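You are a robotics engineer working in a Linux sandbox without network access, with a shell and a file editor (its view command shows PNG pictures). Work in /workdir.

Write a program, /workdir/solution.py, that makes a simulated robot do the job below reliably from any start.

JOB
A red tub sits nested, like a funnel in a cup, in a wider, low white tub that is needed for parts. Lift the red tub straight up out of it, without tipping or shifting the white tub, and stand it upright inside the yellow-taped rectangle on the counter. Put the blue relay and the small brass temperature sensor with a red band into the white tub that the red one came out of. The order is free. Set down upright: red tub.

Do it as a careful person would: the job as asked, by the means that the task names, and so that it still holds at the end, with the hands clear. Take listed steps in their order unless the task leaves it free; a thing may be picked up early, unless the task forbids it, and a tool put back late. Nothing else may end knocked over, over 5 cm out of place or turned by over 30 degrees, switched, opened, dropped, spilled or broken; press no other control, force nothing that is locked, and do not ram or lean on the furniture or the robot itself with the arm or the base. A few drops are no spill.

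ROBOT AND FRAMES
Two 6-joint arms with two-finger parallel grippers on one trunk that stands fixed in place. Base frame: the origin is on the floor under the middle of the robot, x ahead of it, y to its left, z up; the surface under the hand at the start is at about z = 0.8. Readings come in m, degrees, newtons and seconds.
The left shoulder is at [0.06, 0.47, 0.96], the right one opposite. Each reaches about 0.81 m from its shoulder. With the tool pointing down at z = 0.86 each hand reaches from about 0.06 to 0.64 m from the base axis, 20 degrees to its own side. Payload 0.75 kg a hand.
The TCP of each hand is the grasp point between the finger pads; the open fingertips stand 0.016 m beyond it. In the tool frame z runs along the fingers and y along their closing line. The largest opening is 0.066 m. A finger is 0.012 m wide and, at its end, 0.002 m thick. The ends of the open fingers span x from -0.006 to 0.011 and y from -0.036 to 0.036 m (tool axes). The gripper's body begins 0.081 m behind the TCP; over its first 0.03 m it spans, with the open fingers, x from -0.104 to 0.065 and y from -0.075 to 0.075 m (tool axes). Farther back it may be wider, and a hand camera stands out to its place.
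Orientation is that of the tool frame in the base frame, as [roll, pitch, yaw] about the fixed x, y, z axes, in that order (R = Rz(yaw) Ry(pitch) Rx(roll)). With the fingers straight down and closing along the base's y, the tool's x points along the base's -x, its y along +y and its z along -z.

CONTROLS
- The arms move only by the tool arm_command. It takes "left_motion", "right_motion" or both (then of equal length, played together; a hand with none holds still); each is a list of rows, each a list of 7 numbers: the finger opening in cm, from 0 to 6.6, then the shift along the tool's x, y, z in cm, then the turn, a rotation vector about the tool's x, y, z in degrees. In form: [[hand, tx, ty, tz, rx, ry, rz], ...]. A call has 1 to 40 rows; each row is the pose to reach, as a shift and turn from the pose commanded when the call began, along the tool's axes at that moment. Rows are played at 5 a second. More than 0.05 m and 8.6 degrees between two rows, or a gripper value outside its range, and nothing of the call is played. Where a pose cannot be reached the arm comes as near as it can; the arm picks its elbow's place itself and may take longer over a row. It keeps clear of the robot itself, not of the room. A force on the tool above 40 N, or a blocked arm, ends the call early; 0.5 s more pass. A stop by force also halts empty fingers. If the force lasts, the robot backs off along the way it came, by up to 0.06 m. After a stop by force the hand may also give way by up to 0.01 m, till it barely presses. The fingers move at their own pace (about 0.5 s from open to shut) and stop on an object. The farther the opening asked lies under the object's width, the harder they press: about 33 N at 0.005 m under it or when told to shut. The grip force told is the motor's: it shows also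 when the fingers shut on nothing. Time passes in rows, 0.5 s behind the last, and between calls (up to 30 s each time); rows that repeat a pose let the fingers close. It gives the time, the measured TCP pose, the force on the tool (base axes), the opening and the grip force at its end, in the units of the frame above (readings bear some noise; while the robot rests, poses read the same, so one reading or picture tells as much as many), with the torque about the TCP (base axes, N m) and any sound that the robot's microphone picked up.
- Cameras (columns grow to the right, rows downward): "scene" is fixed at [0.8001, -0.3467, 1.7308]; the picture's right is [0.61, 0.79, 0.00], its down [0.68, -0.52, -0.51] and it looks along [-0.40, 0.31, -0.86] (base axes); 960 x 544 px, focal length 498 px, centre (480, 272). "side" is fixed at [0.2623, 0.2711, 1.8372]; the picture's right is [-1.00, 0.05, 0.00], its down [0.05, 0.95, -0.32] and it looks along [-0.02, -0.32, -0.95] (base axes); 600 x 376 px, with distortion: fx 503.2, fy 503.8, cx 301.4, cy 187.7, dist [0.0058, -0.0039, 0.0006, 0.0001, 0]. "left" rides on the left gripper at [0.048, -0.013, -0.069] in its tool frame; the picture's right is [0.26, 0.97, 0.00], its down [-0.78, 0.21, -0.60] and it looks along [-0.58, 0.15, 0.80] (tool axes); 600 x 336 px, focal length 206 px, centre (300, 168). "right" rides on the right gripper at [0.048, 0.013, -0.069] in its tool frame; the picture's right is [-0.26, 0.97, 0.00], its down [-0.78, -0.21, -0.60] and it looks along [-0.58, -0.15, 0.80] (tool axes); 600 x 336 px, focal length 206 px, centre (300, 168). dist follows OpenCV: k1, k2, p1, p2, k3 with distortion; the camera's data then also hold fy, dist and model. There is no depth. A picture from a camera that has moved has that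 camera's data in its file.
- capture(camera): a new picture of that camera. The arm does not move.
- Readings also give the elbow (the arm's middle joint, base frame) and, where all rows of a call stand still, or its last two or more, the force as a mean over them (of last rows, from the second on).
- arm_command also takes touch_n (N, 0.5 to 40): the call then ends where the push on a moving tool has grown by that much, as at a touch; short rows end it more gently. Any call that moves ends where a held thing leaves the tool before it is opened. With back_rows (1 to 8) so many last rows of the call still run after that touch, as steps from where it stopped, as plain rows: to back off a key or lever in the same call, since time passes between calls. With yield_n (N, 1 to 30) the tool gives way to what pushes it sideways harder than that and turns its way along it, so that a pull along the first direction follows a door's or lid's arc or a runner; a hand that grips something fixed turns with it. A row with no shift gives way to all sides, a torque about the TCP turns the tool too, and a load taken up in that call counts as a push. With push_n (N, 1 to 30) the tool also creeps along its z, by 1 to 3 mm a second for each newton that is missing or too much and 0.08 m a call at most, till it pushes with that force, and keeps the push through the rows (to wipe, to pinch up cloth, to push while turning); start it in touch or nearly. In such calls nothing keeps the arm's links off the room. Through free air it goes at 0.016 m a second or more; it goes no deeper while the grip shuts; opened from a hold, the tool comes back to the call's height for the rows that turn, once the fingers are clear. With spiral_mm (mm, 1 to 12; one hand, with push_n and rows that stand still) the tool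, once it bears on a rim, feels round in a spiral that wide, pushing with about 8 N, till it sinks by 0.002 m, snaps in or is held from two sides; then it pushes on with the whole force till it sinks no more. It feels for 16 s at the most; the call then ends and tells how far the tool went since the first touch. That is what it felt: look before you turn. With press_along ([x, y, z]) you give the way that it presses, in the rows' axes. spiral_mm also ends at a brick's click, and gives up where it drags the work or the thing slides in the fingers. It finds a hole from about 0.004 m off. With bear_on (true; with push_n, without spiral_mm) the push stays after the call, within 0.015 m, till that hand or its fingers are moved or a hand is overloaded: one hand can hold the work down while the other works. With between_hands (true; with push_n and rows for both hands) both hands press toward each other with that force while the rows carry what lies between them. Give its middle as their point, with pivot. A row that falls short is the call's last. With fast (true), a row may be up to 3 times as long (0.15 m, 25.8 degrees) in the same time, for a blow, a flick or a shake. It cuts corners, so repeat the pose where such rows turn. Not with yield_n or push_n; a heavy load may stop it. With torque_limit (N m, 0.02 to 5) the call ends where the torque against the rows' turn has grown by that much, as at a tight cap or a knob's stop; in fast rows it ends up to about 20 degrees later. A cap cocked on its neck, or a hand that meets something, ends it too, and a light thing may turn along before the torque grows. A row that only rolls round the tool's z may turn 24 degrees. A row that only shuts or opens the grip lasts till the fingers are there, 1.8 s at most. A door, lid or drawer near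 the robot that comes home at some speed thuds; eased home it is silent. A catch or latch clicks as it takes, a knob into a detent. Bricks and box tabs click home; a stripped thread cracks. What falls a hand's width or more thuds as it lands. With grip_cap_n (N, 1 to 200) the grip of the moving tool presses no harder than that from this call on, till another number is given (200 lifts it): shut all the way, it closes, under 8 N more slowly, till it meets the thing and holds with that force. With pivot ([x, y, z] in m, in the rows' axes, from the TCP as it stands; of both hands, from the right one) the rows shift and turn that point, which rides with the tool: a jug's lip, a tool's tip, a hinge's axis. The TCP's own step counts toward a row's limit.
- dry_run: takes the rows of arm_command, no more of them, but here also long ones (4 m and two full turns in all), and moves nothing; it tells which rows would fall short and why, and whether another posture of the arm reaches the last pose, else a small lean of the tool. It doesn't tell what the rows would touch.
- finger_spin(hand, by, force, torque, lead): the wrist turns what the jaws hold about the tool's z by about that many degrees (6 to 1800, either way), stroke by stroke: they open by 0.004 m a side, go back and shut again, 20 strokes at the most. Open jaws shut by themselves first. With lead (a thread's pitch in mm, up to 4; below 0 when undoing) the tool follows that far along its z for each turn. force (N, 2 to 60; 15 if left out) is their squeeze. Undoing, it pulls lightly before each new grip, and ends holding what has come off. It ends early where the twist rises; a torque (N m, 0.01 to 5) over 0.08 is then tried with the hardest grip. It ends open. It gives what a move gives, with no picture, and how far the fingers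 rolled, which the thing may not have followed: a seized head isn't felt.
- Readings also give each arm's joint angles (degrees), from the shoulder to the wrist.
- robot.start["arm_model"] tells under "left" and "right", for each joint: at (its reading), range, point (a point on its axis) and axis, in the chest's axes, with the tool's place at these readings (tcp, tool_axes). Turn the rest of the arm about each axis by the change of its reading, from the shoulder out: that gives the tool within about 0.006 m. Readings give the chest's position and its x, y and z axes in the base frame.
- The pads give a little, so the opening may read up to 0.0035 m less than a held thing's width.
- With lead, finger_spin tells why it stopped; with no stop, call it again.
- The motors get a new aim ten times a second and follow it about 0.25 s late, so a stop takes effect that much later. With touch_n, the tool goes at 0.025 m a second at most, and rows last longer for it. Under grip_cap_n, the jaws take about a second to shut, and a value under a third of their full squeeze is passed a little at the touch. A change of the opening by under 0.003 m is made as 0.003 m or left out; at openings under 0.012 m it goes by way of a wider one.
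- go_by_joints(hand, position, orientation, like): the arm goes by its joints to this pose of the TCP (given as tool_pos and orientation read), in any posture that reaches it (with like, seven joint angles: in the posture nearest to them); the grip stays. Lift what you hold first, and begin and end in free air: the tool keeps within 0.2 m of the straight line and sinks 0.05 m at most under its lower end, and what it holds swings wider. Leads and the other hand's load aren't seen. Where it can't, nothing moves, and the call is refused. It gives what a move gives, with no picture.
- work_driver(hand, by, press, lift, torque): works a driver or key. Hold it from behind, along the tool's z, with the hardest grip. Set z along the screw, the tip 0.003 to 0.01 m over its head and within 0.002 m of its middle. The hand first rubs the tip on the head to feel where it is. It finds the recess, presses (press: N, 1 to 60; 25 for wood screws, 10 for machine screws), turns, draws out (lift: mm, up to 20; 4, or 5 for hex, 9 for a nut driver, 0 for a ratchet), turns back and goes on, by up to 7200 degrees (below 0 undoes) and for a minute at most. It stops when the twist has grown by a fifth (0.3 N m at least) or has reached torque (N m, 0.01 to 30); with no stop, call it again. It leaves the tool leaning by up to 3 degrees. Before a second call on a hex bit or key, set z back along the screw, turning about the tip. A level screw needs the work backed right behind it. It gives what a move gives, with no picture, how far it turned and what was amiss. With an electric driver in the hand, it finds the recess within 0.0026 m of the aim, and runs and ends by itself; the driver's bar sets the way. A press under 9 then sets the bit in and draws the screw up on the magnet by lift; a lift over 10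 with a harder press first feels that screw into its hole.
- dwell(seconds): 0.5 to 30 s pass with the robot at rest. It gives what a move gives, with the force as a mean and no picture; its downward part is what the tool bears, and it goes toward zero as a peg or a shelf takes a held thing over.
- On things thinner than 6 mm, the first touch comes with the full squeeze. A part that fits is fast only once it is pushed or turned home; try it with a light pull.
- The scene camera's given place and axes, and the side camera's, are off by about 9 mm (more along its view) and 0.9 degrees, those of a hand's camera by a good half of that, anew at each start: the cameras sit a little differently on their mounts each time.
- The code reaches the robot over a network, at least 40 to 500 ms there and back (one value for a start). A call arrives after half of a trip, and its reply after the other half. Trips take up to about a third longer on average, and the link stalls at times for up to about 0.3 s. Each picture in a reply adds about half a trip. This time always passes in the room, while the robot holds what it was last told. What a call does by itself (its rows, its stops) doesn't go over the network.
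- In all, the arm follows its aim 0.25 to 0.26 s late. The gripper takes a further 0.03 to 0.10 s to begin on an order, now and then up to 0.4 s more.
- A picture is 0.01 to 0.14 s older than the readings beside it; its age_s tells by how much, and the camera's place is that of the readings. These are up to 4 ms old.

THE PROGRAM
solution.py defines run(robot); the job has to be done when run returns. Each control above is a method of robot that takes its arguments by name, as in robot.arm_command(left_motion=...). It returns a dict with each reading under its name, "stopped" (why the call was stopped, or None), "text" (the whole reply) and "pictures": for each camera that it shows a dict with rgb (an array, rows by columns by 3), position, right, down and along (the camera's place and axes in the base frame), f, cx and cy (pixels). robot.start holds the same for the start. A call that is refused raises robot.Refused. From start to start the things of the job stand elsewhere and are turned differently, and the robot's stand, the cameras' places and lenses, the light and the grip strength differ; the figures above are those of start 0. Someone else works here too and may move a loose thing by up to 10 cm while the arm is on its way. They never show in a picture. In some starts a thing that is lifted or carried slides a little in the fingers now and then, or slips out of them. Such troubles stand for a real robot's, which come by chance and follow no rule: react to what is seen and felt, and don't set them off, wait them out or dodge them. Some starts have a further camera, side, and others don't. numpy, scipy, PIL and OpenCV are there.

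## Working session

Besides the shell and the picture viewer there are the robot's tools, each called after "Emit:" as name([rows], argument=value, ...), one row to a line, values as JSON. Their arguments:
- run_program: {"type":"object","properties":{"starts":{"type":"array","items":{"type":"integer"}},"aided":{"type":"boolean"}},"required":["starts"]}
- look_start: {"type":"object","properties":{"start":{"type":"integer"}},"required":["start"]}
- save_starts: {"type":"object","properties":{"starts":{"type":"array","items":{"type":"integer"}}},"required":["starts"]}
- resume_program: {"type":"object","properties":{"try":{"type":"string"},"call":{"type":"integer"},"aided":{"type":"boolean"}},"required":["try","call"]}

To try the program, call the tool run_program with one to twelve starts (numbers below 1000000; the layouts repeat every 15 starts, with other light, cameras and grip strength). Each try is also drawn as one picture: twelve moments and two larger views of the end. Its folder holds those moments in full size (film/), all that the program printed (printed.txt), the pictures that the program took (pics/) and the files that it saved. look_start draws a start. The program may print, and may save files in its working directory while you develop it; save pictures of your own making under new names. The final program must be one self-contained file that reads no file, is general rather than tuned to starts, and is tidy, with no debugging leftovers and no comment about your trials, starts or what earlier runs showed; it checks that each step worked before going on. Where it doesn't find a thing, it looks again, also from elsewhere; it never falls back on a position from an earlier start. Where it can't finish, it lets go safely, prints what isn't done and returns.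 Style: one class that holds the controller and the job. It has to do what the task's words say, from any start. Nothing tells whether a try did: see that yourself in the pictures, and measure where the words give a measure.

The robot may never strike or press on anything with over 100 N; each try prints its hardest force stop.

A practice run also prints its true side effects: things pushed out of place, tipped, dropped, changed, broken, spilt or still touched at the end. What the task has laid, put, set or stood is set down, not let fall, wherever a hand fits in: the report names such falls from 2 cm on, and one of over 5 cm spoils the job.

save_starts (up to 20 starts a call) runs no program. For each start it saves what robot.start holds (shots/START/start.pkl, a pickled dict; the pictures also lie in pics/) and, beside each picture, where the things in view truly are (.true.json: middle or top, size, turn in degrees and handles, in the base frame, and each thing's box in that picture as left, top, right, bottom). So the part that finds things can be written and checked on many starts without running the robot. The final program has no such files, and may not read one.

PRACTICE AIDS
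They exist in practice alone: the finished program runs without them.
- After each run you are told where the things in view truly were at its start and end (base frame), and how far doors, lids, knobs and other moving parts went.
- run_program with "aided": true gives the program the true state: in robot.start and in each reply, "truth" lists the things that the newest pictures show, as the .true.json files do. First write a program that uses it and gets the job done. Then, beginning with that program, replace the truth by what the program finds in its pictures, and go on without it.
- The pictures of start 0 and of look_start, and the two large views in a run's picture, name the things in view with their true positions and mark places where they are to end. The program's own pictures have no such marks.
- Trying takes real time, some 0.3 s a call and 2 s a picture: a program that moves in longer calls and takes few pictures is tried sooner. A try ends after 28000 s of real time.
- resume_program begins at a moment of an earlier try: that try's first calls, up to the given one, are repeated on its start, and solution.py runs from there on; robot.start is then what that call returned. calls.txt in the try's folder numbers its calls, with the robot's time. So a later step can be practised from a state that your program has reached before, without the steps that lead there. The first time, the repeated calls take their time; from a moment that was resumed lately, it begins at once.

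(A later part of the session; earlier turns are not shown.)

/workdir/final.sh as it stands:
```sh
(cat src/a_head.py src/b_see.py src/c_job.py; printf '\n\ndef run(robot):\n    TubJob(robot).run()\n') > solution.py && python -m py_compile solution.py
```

View /workdir/runs/021_start202/film.png

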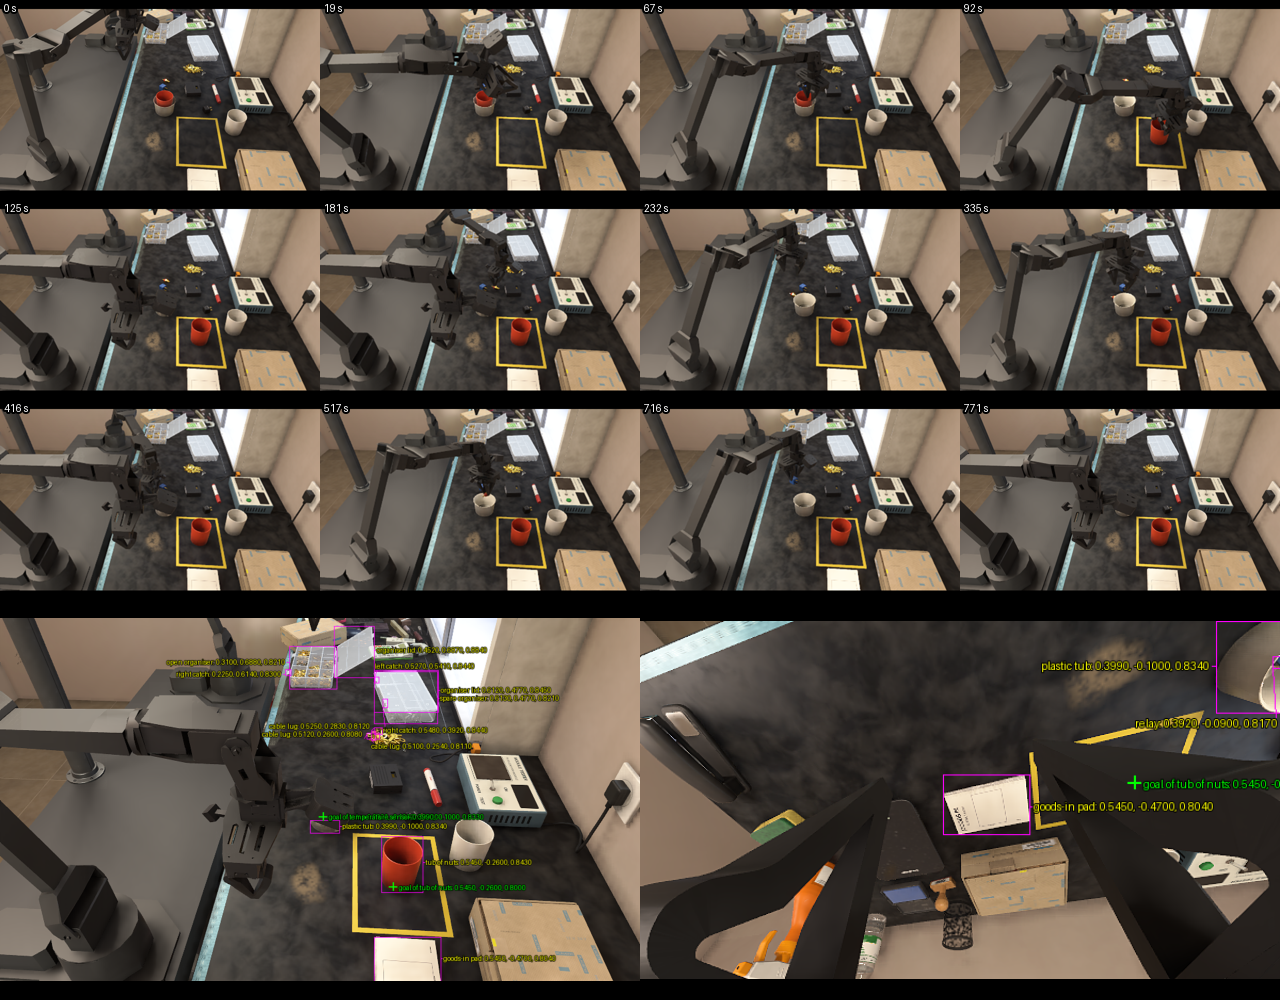

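Emit:
run_program(starts=[202,207], aided=true)

```text
start 202: the program ran to its end; ended at 453 s after 212 calls; force stops 0; side effects: none; picture: runs/022_start202/film.png
truly, at the start (base frame, m): tub of nuts middle [0.4, -0.1, 0.846], turned -90.0 degrees; packing area top [0.545, -0.26, 0.8], turned -90.0 degrees; relay middle [0.388, 0.052, 0.813], turned -129.0 degrees; plastic tub middle [0.4, -0.1, 0.833], turned -90.0 degrees; temperature sensor middle [0.398, 0.123, 0.809], turned 62.0 degrees; control module M 52 middle [0.535, 0.05, 0.813], turned -84.0 degrees; cable lug middle [0.522, 0.229, 0.815], turned 172.0 degrees; cable lug middle [0.518, 0.239, 0.807], turned 96.0 degrees; cable lug middle [0.51, 0.254, 0.811], turned -95.0 degrees; cable lug middle [0.512, 0.26, 0.808], turned -27.0 degrees; cable lug middle [0.529, 0.236, 0.807], turned 95.0 degrees; cable lug middle [0.539, 0.229, 0.811], turned 127.0 degrees; cable lug middle [0.516, 0.252, 0.804], turned -139.0 degrees; cable lug middle [0.525, 0.283, 0.812], turned 69.0 degrees; cable lug middle [0.536, 0.267, 0.807], turned -44.0 degrees; cable lug middle [0.565, 0.242, 0.81], turned 57.0 degrees
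truly, at the end (base frame, m): tub of nuts middle [0.546, -0.26, 0.843], turned -111.0 degrees; packing area top [0.545, -0.26, 0.8], turned -90.0 degrees; relay middle [0.383, -0.088, 0.817], turned 137.0 degrees; plastic tub middle [0.399, -0.099, 0.834], turned -90.0 degrees; temperature sensor middle [0.41, -0.108, 0.813], turned 140.0 degrees; right catch middle [0.225, 0.614, 0.83], turned to 110.0 degrees (shut 0.0, open 110.0); left catch middle [0.527, 0.541, 0.844], turned to 0.0 degrees (shut 0.0, open 110.0); organiser lid middle [0.452, 0.687, 0.884], turned to 147.0 degrees (shut 0.0, open 140.0); right catch middle [0.548, 0.392, 0.844], turned to 0.0 degrees (shut 0.0, open 110.0); open organiser middle [0.31, 0.688, 0.821], turned -90.0 degrees; goods-in pad middle [0.545, -0.47, 0.804], turned 180.0 degrees; organiser lid middle [0.612, 0.477, 0.845], turned to -0.0 degrees (shut 0.0, open 140.0); cable lug middle [0.525, 0.283, 0.812], turned 69.0 degrees; cable lug middle [0.512, 0.26, 0.808], turned -27.0 degrees; cable lug middle [0.51, 0.254, 0.811], turned -95.0 degrees; spare organiser middle [0.613, 0.477, 0.821], turned -82.0 degrees
truly, parts that move: right catch turns from 0 (shut) to 110 (open) degrees: 110 at the start, 110 to 110 on the way, 110 at the end; left catch turns from 0 (shut) to 110 (open) degrees: 0 at the start, 0 to 0 on the way, 0 at the end; organiser lid turns from 0 (shut) to 140 (open) degrees: 147 at the start, 147 to 147 on the way, 147 at the end; right catch turns from 0 (shut) to 110 (open) degrees: 0 at the start, 0 to 0 on the way, 0 at the end; organiser lid turns from 0 (shut) to 140 (open) degrees: -0 at the start, -0 to -0 on the way, -0 at the end; mailer tab turns from 0 (shut) to 150 (open) degrees: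 0 at the start, 0 to 0 on the way, 0 at the end; mailer tuck flap turns from -17 (shut) to 90 (open) degrees: 0.5 at the start, 0.5 to 0.5 on the way, 0.5 at the end; organiser lid turns from 0 (shut) to 140 (open) degrees: 147 at the start, 147 to 147 on the way, 147 at the end
Done.

start 207: the program ran to its end; ended at 443 s after 179 calls; force stops 0; side effects: none; picture: runs/022_start207/film.png
truly, at the start (base frame, m): tub of nuts middle [0.4, -0.1, 0.846], turned -90.0 degrees; packing area top [0.545, -0.26, 0.8], turned -90.0 degrees; relay middle [0.341, 0.043, 0.813], turned -112.0 degrees; plastic tub middle [0.4, -0.1, 0.833], turned -90.0 degrees; temperature sensor middle [0.372, 0.109, 0.809], turned 64.0 degrees; control module M 52 middle [0.535, 0.05, 0.813], turned -84.0 degrees; cable lug middle [0.522, 0.229, 0.815], turned 172.0 degrees; cable lug middle [0.518, 0.239, 0.807], turned 96.0 degrees; cable lug middle [0.51, 0.254, 0.811], turned -95.0 degrees; cable lug middle [0.512, 0.26, 0.808], turned -27.0 degrees; cable lug middle [0.529, 0.236, 0.807], turned 95.0 degrees; cable lug middle [0.539, 0.229, 0.811], turned 127.0 degrees; cable lug middle [0.516, 0.252, 0.804], turned -139.0 degrees; cable lug middle [0.525, 0.283, 0.812], turned 69.0 degrees; cable lug middle [0.546, 0.233, 0.804], turned -63.0 degrees; cable lug middle [0.536, 0.267, 0.807], turned -44.0 degrees
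truly, at the end (base frame, m): tub of nuts middle [0.546, -0.261, 0.843], turned -113.0 degrees; packing area top [0.545, -0.26, 0.8], turned -90.0 degrees; relay middle [0.393, -0.091, 0.817], turned -42.0 degrees; plastic tub middle [0.4, -0.1, 0.834], turned -90.0 degrees; temperature sensor middle [0.41, -0.115, 0.813], turned 133.0 degrees; right catch middle [0.225, 0.614, 0.83], turned to 110.0 degrees (shut 0.0, open 110.0); left catch middle [0.527, 0.541, 0.844], turned to 0.0 degrees (shut 0.0, open 110.0); organiser lid middle [0.452, 0.687, 0.884], turned to 147.0 degrees (shut 0.0, open 140.0); right catch middle [0.548, 0.392, 0.844], turned to 0.0 degrees (shut 0.0, open 110.0); open organiser middle [0.31, 0.688, 0.821], turned -90.0 degrees; goods-in pad middle [0.545, -0.47, 0.804], turned 180.0 degrees; organiser lid middle [0.612, 0.477, 0.845], turned to -0.0 degrees (shut 0.0, open 140.0); cable lug middle [0.525, 0.283, 0.812], turned 69.0 degrees; cable lug middle [0.512, 0.26, 0.808], turned -27.0 degrees; cable lug middle [0.51, 0.254, 0.811], turned -95.0 degrees; spare organiser middle [0.613, 0.477, 0.821], turned -82.0 degrees
truly, parts that move: right catch turns from 0 (shut) to 110 (open) degrees: 110 at the start, 110 to 110 on the way, 110 at the end; left catch turns from 0 (shut) to 110 (open) degrees: 0 at the start, 0 to 0 on the way, 0 at the end; organiser lid turns from 0 (shut) to 140 (open) degrees: 147 at the start, 147 to 147 on the way, 147 at the end; right catch turns from 0 (shut) to 110 (open) degrees: 0 at the start, 0 to 0 on the way, 0 at the end; organiser lid turns from 0 (shut) to 140 (open) degrees: -0 at the start, -0 to -0 on the way, -0 at the end; left catch turns from 0 (shut) to 110 (open) degrees: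 110 at the start, 110 to 110 on the way, 110 at the end; left catch turns from 0 (shut) to 110 (open) degrees: 0 at the start, 0 to 0 on the way, 0 at the end; mailer tab turns from 0 (shut) to 150 (open) degrees: 0 at the start, 0 to 0 on the way, 0 at the end
Done.
```

```bash
cd /workdir && sh final.sh && cat dev/sheet.py | head -12; ls runs/021_start207/pics | grep png | tr '\n' ' '; echo; ls runs/021_start202/pics | grep png | tr '\n' ' '; python - <<'E'
import re,glob,numpy as np
# repeated moves to the same point = settle loops
seqs=[]
for f in glob.glob('/workdir/runs/0[12][0279]_*/dev.txt'):
    if '/012_' in f or '/010_' in f: continue
    last=None
    for l in open(f):
        m=re.search(r'move (\w+) (\[.*?\]) len (\d+) miss \[(.*?)\]',l)
        if not m: last=None; continue
        e=np.linalg.norm([float(x) for x in m[4].split()]); z=float(m[2].strip('[]').split()[2])
        if m[2]==last: seqs[-1][1].append(e)
        else: seqs.append((z,[e]))
        last=m[2]
S=[s for z,s in seqs if len(s)>1 and z<.95]
print('\n',len(S),[sum(len(s)==k for s in S) for k in (2,3,4)]); print(sorted([np.round(s,1).tolist() for s in S if s[-1]>3],key=lambda s:-s[-1]))
E
```

```text
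import sys,glob,cv2,numpy as np,os
d=sys.argv[1]; pat=sys.argv[2]; a=int(sys.argv[3]) if len(sys.argv)>3 else 0; n=int(sys.argv[4]) if len(sys.argv)>4 else 12
fs=sorted(sum([glob.glob(f'{d}/pics/*{p}*.png') for p in pat.split(',')],[]))[a:a+n]
ims=[]
for f in fs:
    im=cv2.resize(cv2.imread(f),(600,336)); cv2.putText(im,os.path.basename(f)[:-4],(4,16),0,0.55,(0,255,0),1); ims.append(im)
while len(ims)%3: ims.append(np.zeros_like(ims[0]))
cv2.imwrite('pics/sheet.png',np.vstack([np.hstack(ims[i:i+3]) for i in range(0,len(ims),3)]))
000_left.png 000_right.png 000_scene.png 000_side.png 001_scene.png 002_side.png 006_scene.png 007_side.png 010_right.png 012_right.png 015_right.png 018_right.png 021_right.png 025_right.png 028_right.png 032_right.png 041_right.png 043_right.png 046_right.png 048_right.png 051_right.png 066_right.png 069_right.png 073_left.png 076_left.png 079_left.png 081_left.png 084_left.png 086_left.png 089_left.png 093_left.png 118_right.png 121_right.png 125_right.png 138_right.png 154_right.png 156_right.png 158_right.png 160_right.png 164_right.png 176_right.png 179_right.png 182_right.png 195_right.png 211_right.png 213_right.png 215_right.png 217_right.png 219_right.png 221_right.png 224_right.png 
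000_left.png 000_right.png 000_scene.png 000_side.png 001_scene.png 002_side.png 006_scene.png 007_side.png 010_right.png 012_right.png 015_right.png 018_right.png 021_right.png 025_right.png 028_right.png 031_right.png 043_right.png 045_right.png 047_right.png 050_right.png 052_right.png 070_right.png 072_right.png 076_left.png 079_left.png 082_left.png 084_left.png 086_left.png 089_left.png 091_left.png 095_left.png 100_left.png 126_right.png 129_right.png 133_right.png 146_right.png 149_right.png 154_right.png 167_right.png 169_right.png 173_right.png 185_right.png 188_left.png 193_left.png 219_right.png 221_right.png 224_right.png 238_right.png 256_right.png 259_right.png 261_right.png 264_left.png 267_left.png 296_right.png 298_right.png 302_right.png 312_right.png 315_right.png 318_right.png 332_right.png 349_right.png 351_right.png 354_right.png 356_right.png 358_right.png 360_right.png 362_right.png 
 156 [53, 33, 70]
[[10.7, 8.1, 7.2, 9.0], [8.4, 4.0, 6.5, 7.0], [8.8, 2.3, 6.4, 6.5], [4.6, 1.7, 5.4, 5.7], [5.9, 4.7, 4.6, 5.6], [5.7, 5.7, 5.6, 5.6], [5.7, 5.7, 5.6, 5.4], [4.8, 4.9, 4.8, 5.0], [4.5, 5.0, 4.9, 5.0], [5.3, 2.2, 4.2, 4.5], [4.2, 5.7, 2.1, 4.4], [5.2, 5.5, 6.4, 4.0], [4.4, 4.2, 3.9, 4.0], [2.1, 2.1, 2.3, 3.8], [3.0, 3.7, 3.8, 3.7], [2.5, 2.3, 3.7, 3.6], [2.1, 6.5, 2.0, 3.5], [3.5, 2.0, 6.8, 3.5], [4.0, 2.6, 2.8, 3.2], [4.2, 3.1, 3.3, 3.1]]
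```

```bash
cd /workdir && diff solution.py final_v1.py && wc solution.py && cat final.sh && cat src/c_job.py
```

```text
 1163  7181 62559 solution.py
(cat src/a_head.py src/b_see.py src/c_job.py; printf '\n\ndef run(robot):\n    TubJob(robot).run()\n') > solution.py && python -m py_compile solution.py

    # ------------------------------------------------------------------- finding

    def in_white_tub(self, place):
        tub = self.places.get(WHITE_TUB)
        return tub is not None and np.linalg.norm(place[:2] - tub[:2]) < TUBS[WHITE_TUB].foot

    def find(self, view, name, middle, radius):
        return (self.find_tub if name in TUBS else self.find_part)(view, name, middle[:3], radius)

    def sight(self, view, name, middle=None, radius=0.15):
        """Note where a view shows a thing, near a point or else near its last place. False if it does not."""
        place = self.find(view, name, self.places[name] if middle is None else middle, radius)
        if place is not None:
            self.note(name, place)
        return place is not None

    def note(self, name, place):
        """Keep a thing's place. The white tub and what is in it go together."""
        if name == WHITE_TUB:
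            for part in PARTS.keys() & self.places.keys():
                if self.in_white_tub(self.places[part]):
                    self.places[part] = self.places[part] + (place - self.places[name]) * [1, 1, 0, 0]
        elif name == RED_TUB and self.nested:
            self.places[WHITE_TUB] = np.r_[place[:2], COUNTER, 0]
        place[2] = COUNTER + FLOOR * (name != WHITE_TUB and self.in_white_tub(place))
        self.places[name] = place

    def survey(self):
        """Clear the view and take a picture with each fixed camera."""
        for hand in HANDS:
            self.park(hand)
        self.overviews = [self.look(camera) for camera in self.fixed]
        return self.overviews

    def sweep(self, hand):
        """Pictures of the counter from a hand that is taken over it."""
        shoulder = self.arms[hand].shoulder
        for radius, bearing in ((0.33, 20), (0.33, 60), (0.52, 65), (0.52, 40), (0.52, 15)):
            bearing *= -np.sign(shoulder[1]) * DEG
            self.travel(hand, shoulder + radius * self.heading(bearing) + 0.06 * UP, self.pointing(bearing))
            yield self.look(hand)

    def wide_views(self):
        yield from self.survey()
        for hand in reversed(HANDS):
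            self.use(hand)
            yield from self.sweep(hand)

    def look_down(self, hand, place, turned=0.0):
        """A picture of a place from the open hand, high above it or as near to that as it gets."""
        self.use(hand)
        self.rise(hand, TRAVEL_HEIGHT)
        self.arms[hand].opening = WIDE_OPEN
        bearing = self.bearing(hand, place)
        short = max(0.0, np.linalg.norm(place[:2] - self.arms[hand].shoulder[:2]) - 0.68)
        point = np.r_[place[:2], TRAVEL_HEIGHT] - short * self.heading(bearing) - 0.02 * self.heading(bearing + turned)
        self.travel(hand, point, self.pointing(bearing + turned))
        return self.look(hand)

    def inspect(self, name, place):
        """Look for a thing closely near a place, if need be from a second side. False if it is not there."""
        hand = "right"
        if name in PARTS and not self.in_white_tub(place):
            grasp = self.plan_grasp(name, place)
            hand = grasp.hand if grasp else HANDS[int(place[1] < 0)]
        for turned in (0, -70 * DEG):
            view = self.look_down(hand, place, turned)
            if self.sight(view, name, place):
                for other in PARTS.keys() & self.places.keys() - {name}:
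                    self.sight(view, other)
                return True
        return False

    def locate(self, name):
        """Find a thing: near its last place, or else wherever a wide view hints at it.

        The white tub is only sought nearby, because there may be others like it.
        """
        last = self.places.get(name)
        if last is not None and self.inspect(name, last):
            return
        middle, radius = (last, 0.17) if name == WHITE_TUB else (WORK_MIDDLE, WORK_RADIUS)
        for view in self.wide_views():
            hint = self.find(view, name, middle, radius)
            if hint is not None and self.inspect(name, hint):
                return
        raise LookupError(f"the {name} is nowhere to be seen")

    # ------------------------------------------------------------------ planning

    @staticmethod
    def hand_outline(opening):
        """Points on the fingers' edges, between their tips and under the gripper and camera, in the tool frame."""
        finger = np.linspace(*FINGER[:, 2:], 28).reshape(-1, 3) + [0, opening / 2, 0]
        between = TIP + np.linspace([0, -opening / 2, 0], [0, opening / 2, 0], 12)
        bodies = [np.linspace(body, np.roll(body, 1, axis=0), count, endpoint=False).reshape(-1, 3)
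                  for body, count in ((GRIPPER, 16), (CAMERA, 8))]
        return np.vstack([finger, finger * [1, -1, 1], between, *bodies])

    def overlap(self, points, places, margin):
        """How far each set of points has to go up to clear the counter and these things, widened by a margin."""
        ground = np.full(points.shape[:-1], COUNTER)
        for name, place in places.items():
            local = ((points - place[:3]) @ self.turn(UP * place[3]))[..., :2]
            if name in TUBS:
                tub, distance = TUBS[name], np.linalg.norm(local, axis=-1)
                radii, levels = np.array([tub.foot, tub.radius]), place[2] + np.array([FLOOR, tub.height + 0.002])
                over = distance < np.interp(points[..., 2], levels, radii + margin)
                ground = np.maximum(ground, np.interp(distance, radii - WALL - margin, levels) * over)
                continue
            for _, corners in self.pieces[name]:
                low, high = corners.min(0), corners.max(0)
                over = np.all((local > low[:2] - margin / 2) & (local < high[:2] + margin / 2), axis=-1)
                ground = np.maximum(ground, (place[2] + high[2]) * over)
        return np.max(ground - points[..., 2], axis=-1)

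    def leaning(self, yaw, ahead, aside):
        """Tool axes whose fingertips lean by so many degrees ahead of the camera and to its left."""
        return self.pointing(yaw, (ahead * self.heading(yaw) + aside * self.heading(yaw + np.pi / 2)) * DEG)

    def bias(self, hand, point, axes, earlier):
        """A cost that favours the grasp already begun and shuns those that have failed."""
        cost = 0.5 * (hand != earlier.hand) + min(0.3, 2 * np.linalg.norm(axes - earlier.axes)) if earlier else 0.0
        return cost + 1.5 * sum(np.linalg.norm(point - failed.point) < 0.02 and np.linalg.norm(axes - failed.axes) < 0.6
                                for failed in self.failed_grasps if failed.hand == hand)

    def plan_grasp(self, name, place, earlier=None):
        """The most upright grasp of a part that is in reach and clear of the rest, or None.

        It goes across the part, or lengthwise where there is no room at its sides.
        """
        part = PARTS[name]
        along = np.concatenate([corners[:, 1] for _, corners in self.pieces[name]])
        others = {other: at for other, at in self.places.items() if other != name}
        grasps = []
        for hand, facing, ahead, aside in product(HANDS, (-90, 90, 0, 180), range(-44, 45, 4), range(-28, 29, 4)):
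            lengthwise = facing % 180 == 0
            width, middle = (np.ptp(along), (along.min() + along.max()) / 2) if lengthwise else (part.width, 0.0)
            axes = self.leaning(place[3] + facing * DEG, ahead, aside)
            point = self.placed(np.array([0, middle, part.height / 2]), place) + axes @ (UP * part.grip_depth - TIP)
            if not all(self.reaches(hand, point - axes[:, 2] * back, axes, 2 * DEG) for back in (APPROACH, 0)):
                continue
            cost = (ahead / 22) ** 2 + (aside / part.roll) ** 2 + 0.04 * abs(self.joints_for(hand, point, axes)[5])
            cost += 0.7 * (hand == "left") + lengthwise * (6 + (aside / 5) ** 2)
            sightline = np.linspace(point + axes @ (CAMERA.mean(0) - UP * APPROACH), place[:3] + UP * 0.01, 20)
            cost += 2 * (self.overlap(sightline, others, 0.008) > 0) + self.bias(hand, point, axes, earlier)
            for room, tightness in ((0.016, 0.0), (0.009, 0.5)):
                outline = point + self.hand_outline(width + room) @ axes.T
                back = axes[:, 2] * max(0.0, place[2] + 0.002 - outline[:, 2].min())
                crowding = sum(price * (self.overlap(outline - back, others, margin) > 0)
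                               for margin, price in ((-0.001, 40), (0.002, 20), (0.006, 3), (0.012, 0.7)))
                grasps.append(SimpleNamespace(hand=hand, point=point - back, axes=axes, width=width,
                                              opening=width + room, cost=cost + tightness + crowding))
        return min(grasps, key=lambda grasp: grasp.cost, default=None)

    def plan_pinch(self, name, place, earlier=None):
        """A pinch of a tub's wall with which it can be carried upright into the tape, or None."""
        hand, tub = "right", TUBS[name]
        room = TAPE_HALF - TAPE_WIDTH - tub.radius - 0.02
        shares = sorted(product(np.linspace(-1, 1, 5), repeat=2), key=np.linalg.norm)
        spots = [self.placed(np.r_[share * room, 0], self.tape) for share in shares]
        spots = [spot for spot in spots if all(np.linalg.norm(spot[:2] - at[:2]) > 0.095
                                               for other, at in self.places.items() if other != name)] or spots

        def pose(foot, turned, ahead):
            axes = self.leaning(self.bearing(hand, foot) - turned * DEG, ahead, 0)
            wall = foot + UP * (tub.height - PINCH_DEPTH) - axes[:, 1] * (tub.radius - 2 * WALL)
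            return wall - axes @ TIP, axes

        def fits(foot, *posture):
            point, axes = pose(foot, *posture)
            return all(self.reaches(hand, point + UP * lift, axes) for lift in (TUB_LIFT + MOST_SAG, 0))

        grasps = []
        for posture in product(range(0, 91, 15), range(0, 41, 4)):
            spot = next((spot for spot in spots if fits(spot, *posture)), None) if fits(place[:3], *posture) else None
            if spot is not None:
                point, axes = pose(place[:3], *posture)
                cost = (posture[0] / 150) ** 2 + (posture[1] / 12) ** 2 + np.linalg.norm(spot - self.tape[:3]) / 0.06
                cost += self.bias(hand, point, axes, earlier)
                grasps.append(SimpleNamespace(hand=hand, point=point, axes=axes, width=2 * WALL, opening=0.024,
                                              cost=cost, goal=pose(spot, *posture)))
        return min(grasps, key=lambda grasp: grasp.cost, default=None)

    def plan_release(self, hand):
        """The pose that brings the held part nearest to the white tub's floor without touching anything.

        The first part keeps to one half of the floor, to leave room for the second.
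        """
        load, tub = self.arms[hand].load, self.places[WHITE_TUB]
        bearing = self.bearing(hand, tub)
        parts = {name: at for name, at in self.places.items() if name in PARTS and self.in_white_tub(at)}
        held = np.vstack([load.corners, (load.corners[1:] + load.corners[:-1]) / 2])
        outline = np.vstack([self.hand_outline(load.gap + RELEASE_ROOM), held])
        shifts = np.mgrid[-4:5, -4:5, 0:1].reshape(3, -1).T * 0.0015
        best, best_cost = None, np.inf
        for turned, ahead, aside in product(range(-90, 91, 30), range(-16, 41, 4), range(-20, 21, 4)):
            axes = self.leaning(bearing + turned * DEG, ahead, aside)
            middle = tub[:3] + UP * TUBS[WHITE_TUB].height + axes[:, 2] * 0.035
            lean = np.hypot(ahead, aside) / 20
            cost = 0.001 * (lean**2 + lean**4) + 1e-5 * abs(turned)
            if cost > best_cost or not self.reaches(hand, np.r_[middle[:2], CARRY_HEIGHT], axes, 4 * DEG):
                continue
            points = middle + outline @ axes.T
            points = points[points[:, 2] < COUNTER + 0.085] + shifts[:, None]
            poses = middle + shifts + UP * self.overlap(points, {WHITE_TUB: tub, **parts}, 0.005)[:, None]
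            points = poses[:, None] + held @ axes.T
            if parts:
                crowding = 0.5 * self.overlap(points, parts, 0.012)
            else:
                crowding = np.max((points - tub[:3]) @ self.heading(bearing + np.pi / 2), axis=1) + 0.003
            costs = cost + points[..., 2].mean(1) - COUNTER - FLOOR + np.maximum(crowding, 0)
            if costs.min() < best_cost:
                best, best_cost = (poses[costs.argmin()], axes), costs.min()
        self.require(best is not None, f"the {WHITE_TUB} is out of reach")
        return best

    def bareness(self, spot):
        """How plain the counter looks round a spot to the fixed camera that sees it best, from 0 to 1."""
        spreads = []
        for view in self.overviews:
            seen, shown, _ = self.from_above(view, np.log(view.rgb + 30), spot, 12, 0.003)
            spreads.append(abs(cv2.blur(seen, (3, 3)) - cv2.blur(seen, (9, 9))).max() if shown.all() else 1)
        return 1 - min(spreads + [1])

    def plan_handover(self, hand):
        """A pose that lays the held part level on bare counter, where the right hand reaches it upright."""
        load, tub = self.arms[hand].load, self.places[WHITE_TUB]
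        origin, origin_axes = load.origin
        best, best_cost = None, np.inf
        for spot in tub[:3] + np.vstack([self.ring(radius, 0, 60) for radius in (0.115, 0.135, 0.155, 0.19)]):
            upright = self.pointing(self.bearing("right", spot))
            if (not self.reaches("right", spot + UP * 0.1, upright, 3 * DEG)
                    or any(np.linalg.norm(spot[:2] - at[:2]) < (0.11 if name in TUBS else 0.065)
                           for name, at in self.places.items())):
                continue
            for turned in sorted(range(-90, 91, 15), key=abs):
                axes = self.turn(UP * turned * DEG) @ origin_axes
                point = spot - axes @ load.foot
                outline = point + UP * 0.004 + self.hand_outline(load.gap + 0.016) @ axes.T
                if (all(self.reaches(hand, point + UP * lift, axes, DEG) for lift in (0, APPROACH))
                        and self.overlap(outline, self.places, 0.015) <= 0):
                    cost = np.linalg.norm((spot - 0.4 * origin - 0.6 * tub[:3])[:2]) - 0.2 * self.bareness(spot)
                    if cost < best_cost:
                        best, best_cost = (point, axes), cost
                    break
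        self.require(best is not None, f"there is no free place to hand the {load.name} over")
        return best

    # ------------------------------------------------------------------ handling

    def require_of(self, grasp, condition, complaint):
        if not condition:
            self.failed_grasps.append(grasp)
        self.require(condition, complaint)

    def close_in(self, name):
        """Bring the open fingers just over a thing, following it for as long as it is seen to have moved."""
        plan, grasp = self.plan_grasp if name in PARTS else self.plan_pinch, None
        for _ in range(6):
            earlier, grasp = grasp, plan(name, self.places[name], grasp)
            self.require(grasp, f"the {name} is out of reach")
            hand, over = grasp.hand, grasp.point - grasp.axes[:, 2] * APPROACH
            if (earlier and earlier.hand == hand and np.linalg.norm(grasp.point - earlier.point) < 0.008
                    and np.linalg.norm(grasp.axes - earlier.axes) < 0.35):
                self.arms[hand].opening = grasp.opening
                self.settle(hand, over + grasp.axes[:, 2] * 0.008, grasp.axes)
                return grasp
            self.use(hand)
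            self.arms[hand].opening = WIDE_OPEN if name in TUBS else grasp.opening
            self.travel(hand, over, grasp.axes)
            self.require_of(grasp, self.sight(self.look(hand), name), f"the {name} is out of sight")
        raise RuntimeError(f"the {name} does not stay in one place")

    def take(self, name):
        """Grip a thing, and note how it lies in the hand."""
        grasp = self.close_in(name)
        hand, astride = grasp.hand, grasp.point + UP * PINCH_DEPTH / 2 * (name in TUBS)
        self.settle(hand, astride, grasp.axes, 0.025)
        self.require_of(grasp, np.linalg.norm(self.true_pose(hand)[0] - astride) < 0.004,
                        f"the fingers did not get round the {name}")
        if name in TUBS:
            # Only when nearly shut does the outer finger fit between the two tubs.
            self.set_fingers(hand, grasp.width + 0.005)
            self.go(hand, grasp.point, grasp.axes, 0.015)
        self.set_fingers(hand, 0.0)
        self.require_of(grasp, 0.7 * grasp.width - 0.002 < self.gap(hand) < grasp.width + 0.004,
                        f"the {hand} hand has no proper grip on the {name}")
        self.grips += 1
        (point, axes), place = self.true_pose(hand), self.places.pop(name)
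        corners = self.placed(np.vstack([np.zeros(3)] + [corners for _, corners in self.pieces.get(name, [])]), place)
        self.arms[hand].load = SimpleNamespace(name=name, gap=self.gap(hand), origin=(point, axes),
                                               foot=(place[:3] - point) @ axes, corners=(corners - point) @ axes)
        return grasp

    def set_down(self, hand, point, axes):
        """Lower the load in small steps to a pose, or until it rests on something, let go and draw back."""
        self.go(hand, point + UP * 0.02, axes, 0.04)
        self.settle(hand, point + UP * 0.016, axes)
        for above in (0.012, 0.008, 0.004, 0.0):
            before = self.true_pose(hand)[0][2]
            self.move(hand, point + UP * above, axes, 0.02, learn=False)
            height = self.true_pose(hand)[0][2]
            if height > point[2] + above + 0.005 and height > before - 0.001:
                break
        self.let_go(hand)

    def let_go(self, hand):
        """Open and draw back. Over the white tub the fingers narrow on the way, lest it jam on them and come along."""
        arm = self.arms[hand]
        load, arm.load = arm.load, None
        point, axes = self.true_pose(hand)
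        place = self.places[load.name] = np.r_[(point + axes @ load.foot)[:2], COUNTER, 0]
        if load.name in PARTS and self.in_white_tub(place):
            for lift in (0.018, 0.036):
                self.set_fingers(hand, load.gap + RELEASE_ROOM)
                self.settle(hand, point + UP * lift, axes, 0.02)
                self.set_fingers(hand, load.gap - 0.008)
                if self.gap(hand) < load.gap - 0.006:
                    break
        else:
            self.set_fingers(hand, min(load.gap + (0.008 if self.in_white_tub(place) else 0.016), WIDE_OPEN))
        self.go(hand, point + UP * 0.045, axes, 0.02)

    def move_red_tub(self):
        """Lift the red tub straight up, watching that it does not slide so far as to jam, and carry it over."""
        grasp = self.take(RED_TUB)
        self.nested = False
        hand, (goal, goal_axes) = grasp.hand, grasp.goal
        lift = sag = 0.0
        while lift < TUB_LIFT + sag - 0.004:
            lift = min(lift + 0.025, TUB_LIFT + sag)
            self.go(hand, grasp.point + UP * lift, grasp.axes, 0.03)
            sag = self.measure_sag(hand)
            if sag > MOST_SAG and lift - sag < TUBS[WHITE_TUB].height:
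                self.set_down(hand, grasp.point + UP * sag / 2, grasp.axes)
                raise RuntimeError(f"the {RED_TUB} slid in the fingers")
        self.go(hand, goal + UP * (lift + FLOOR), goal_axes, 0.08)
        self.set_down(hand, goal + UP * (0.6 * self.measure_sag(hand) - 0.006), goal_axes)

    def stow(self, name):
        """Put a part into the white tub, or lay it out for that if this hand or this grasp does not get in there."""
        grasp = self.take(name)
        hand = grasp.hand
        self.go(hand, grasp.point - grasp.axes[:, 2] * APPROACH, grasp.axes, 0.03)
        if hand == "left" or grasp.width > PARTS[name].width:
            point, axes = self.plan_handover(hand)
            self.travel(hand, point + UP * APPROACH, axes, CARRY_HEIGHT)
            self.set_down(hand, point, axes)
            return
        for _ in range(4):
            tub = self.places[WHITE_TUB]
            point, axes = self.plan_release(hand)
            self.travel(hand, np.r_[point[:2], CARRY_HEIGHT], axes, CARRY_HEIGHT)
            self.require(self.sight(self.look(hand), WHITE_TUB), f"the {WHITE_TUB} is no longer where it was")
            moved = self.places[WHITE_TUB][:3] - tub[:3]
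            if np.linalg.norm(moved) < 0.008:
                self.settle(hand, np.r_[point[:2], CARRY_HEIGHT - 0.01] + moved, axes)
                self.set_down(hand, point + moved, axes)
                return
        raise RuntimeError(f"the {WHITE_TUB} does not stay in one place")

    def back_off(self):
        """After a step that failed: put back what is still held, and take the hands up."""
        for hand, arm in self.arms.items():
            if arm.load:
                point, axes = arm.load.origin
                self.travel(hand, point + UP * APPROACH, axes, point[2] + TUB_LIFT)
                self.set_down(hand, point, axes)
            elif arm.opening == 0:
                self.set_fingers(hand, min(self.gap(hand) + 0.01, WIDE_OPEN))
            self.rise(hand, TRAVEL_HEIGHT, 0.04)

    # ----------------------------------------------------------------------- job

    def prepare(self):
        """Find the tape, line the cameras up with it, and take stock."""
        views = [self.look(camera) for camera in self.fixed] + self.survey()
        for view in chain(reversed(views), self.sweep("right")):
            self.tape = self.find_tape(view)
            if self.tape is not None:
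                break
        self.require(self.tape is not None, "the taped rectangle is nowhere to be seen")
        for view in views:
            self.calibrate_fixed(view)
        for view in reversed(views):
            view.pose = self.camera_pose(view)
            for name in GOALS.keys() - self.places.keys():
                self.sight(view, name, WORK_MIDDLE, WORK_RADIUS)

    def is_home(self, name):
        place = self.places[name]
        if name in PARTS:
            return self.in_white_tub(place)
        return self.tape_distance(place[:3], self.tape) < -TUBS[name].radius - TAPE_WIDTH / 2

    def bring_home(self, name):
        """Work on a thing until it is seen where it belongs. False if that does not come about."""
        if name in PARTS and (self.nested or RED_TUB in self.places and self.in_white_tub(self.places[RED_TUB])):
            return False
        for attempts_left in range(ATTEMPTS, -1, -1):
            try:
                self.back_off()
                if name in PARTS:
                    self.locate(WHITE_TUB)
                self.locate(name)
                if self.is_home(name) or not attempts_left:
                    return self.is_home(name)
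                if name in PARTS:
                    self.stow(name)
                else:
                    self.move_red_tub()
            except self.troubles as trouble:
                print(f"Setback: {trouble}.")
            except LookupError as trouble:
                print(f"Giving up for now: {trouble}.")
                break
        return False

    def withdraw(self):
        """Leave both hands empty and clear of the work."""
        for _ in range(3):
            try:
                self.back_off()
                for hand in HANDS:
                    self.park(hand)
                return
            except self.troubles as trouble:
                print(f"Setback: {trouble}.")

    def run(self):
        """Go through the goals until a whole round finds nothing more to handle."""
        undone = list(GOALS)
        try:
            self.prepare()
            for _ in range(ROUNDS):
                grips = self.grips
                undone = [name for name in GOALS if not self.bring_home(name)]
                if self.grips == grips:
                    break
        except self.troubles as trouble:
            print(f"Cannot go on: {trouble}.")
        self.withdraw()
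        for name in undone:
            print(f"Not done: the {name} is not seen {GOALS[name]}.")
        if not undone:
            print("Done.")
```

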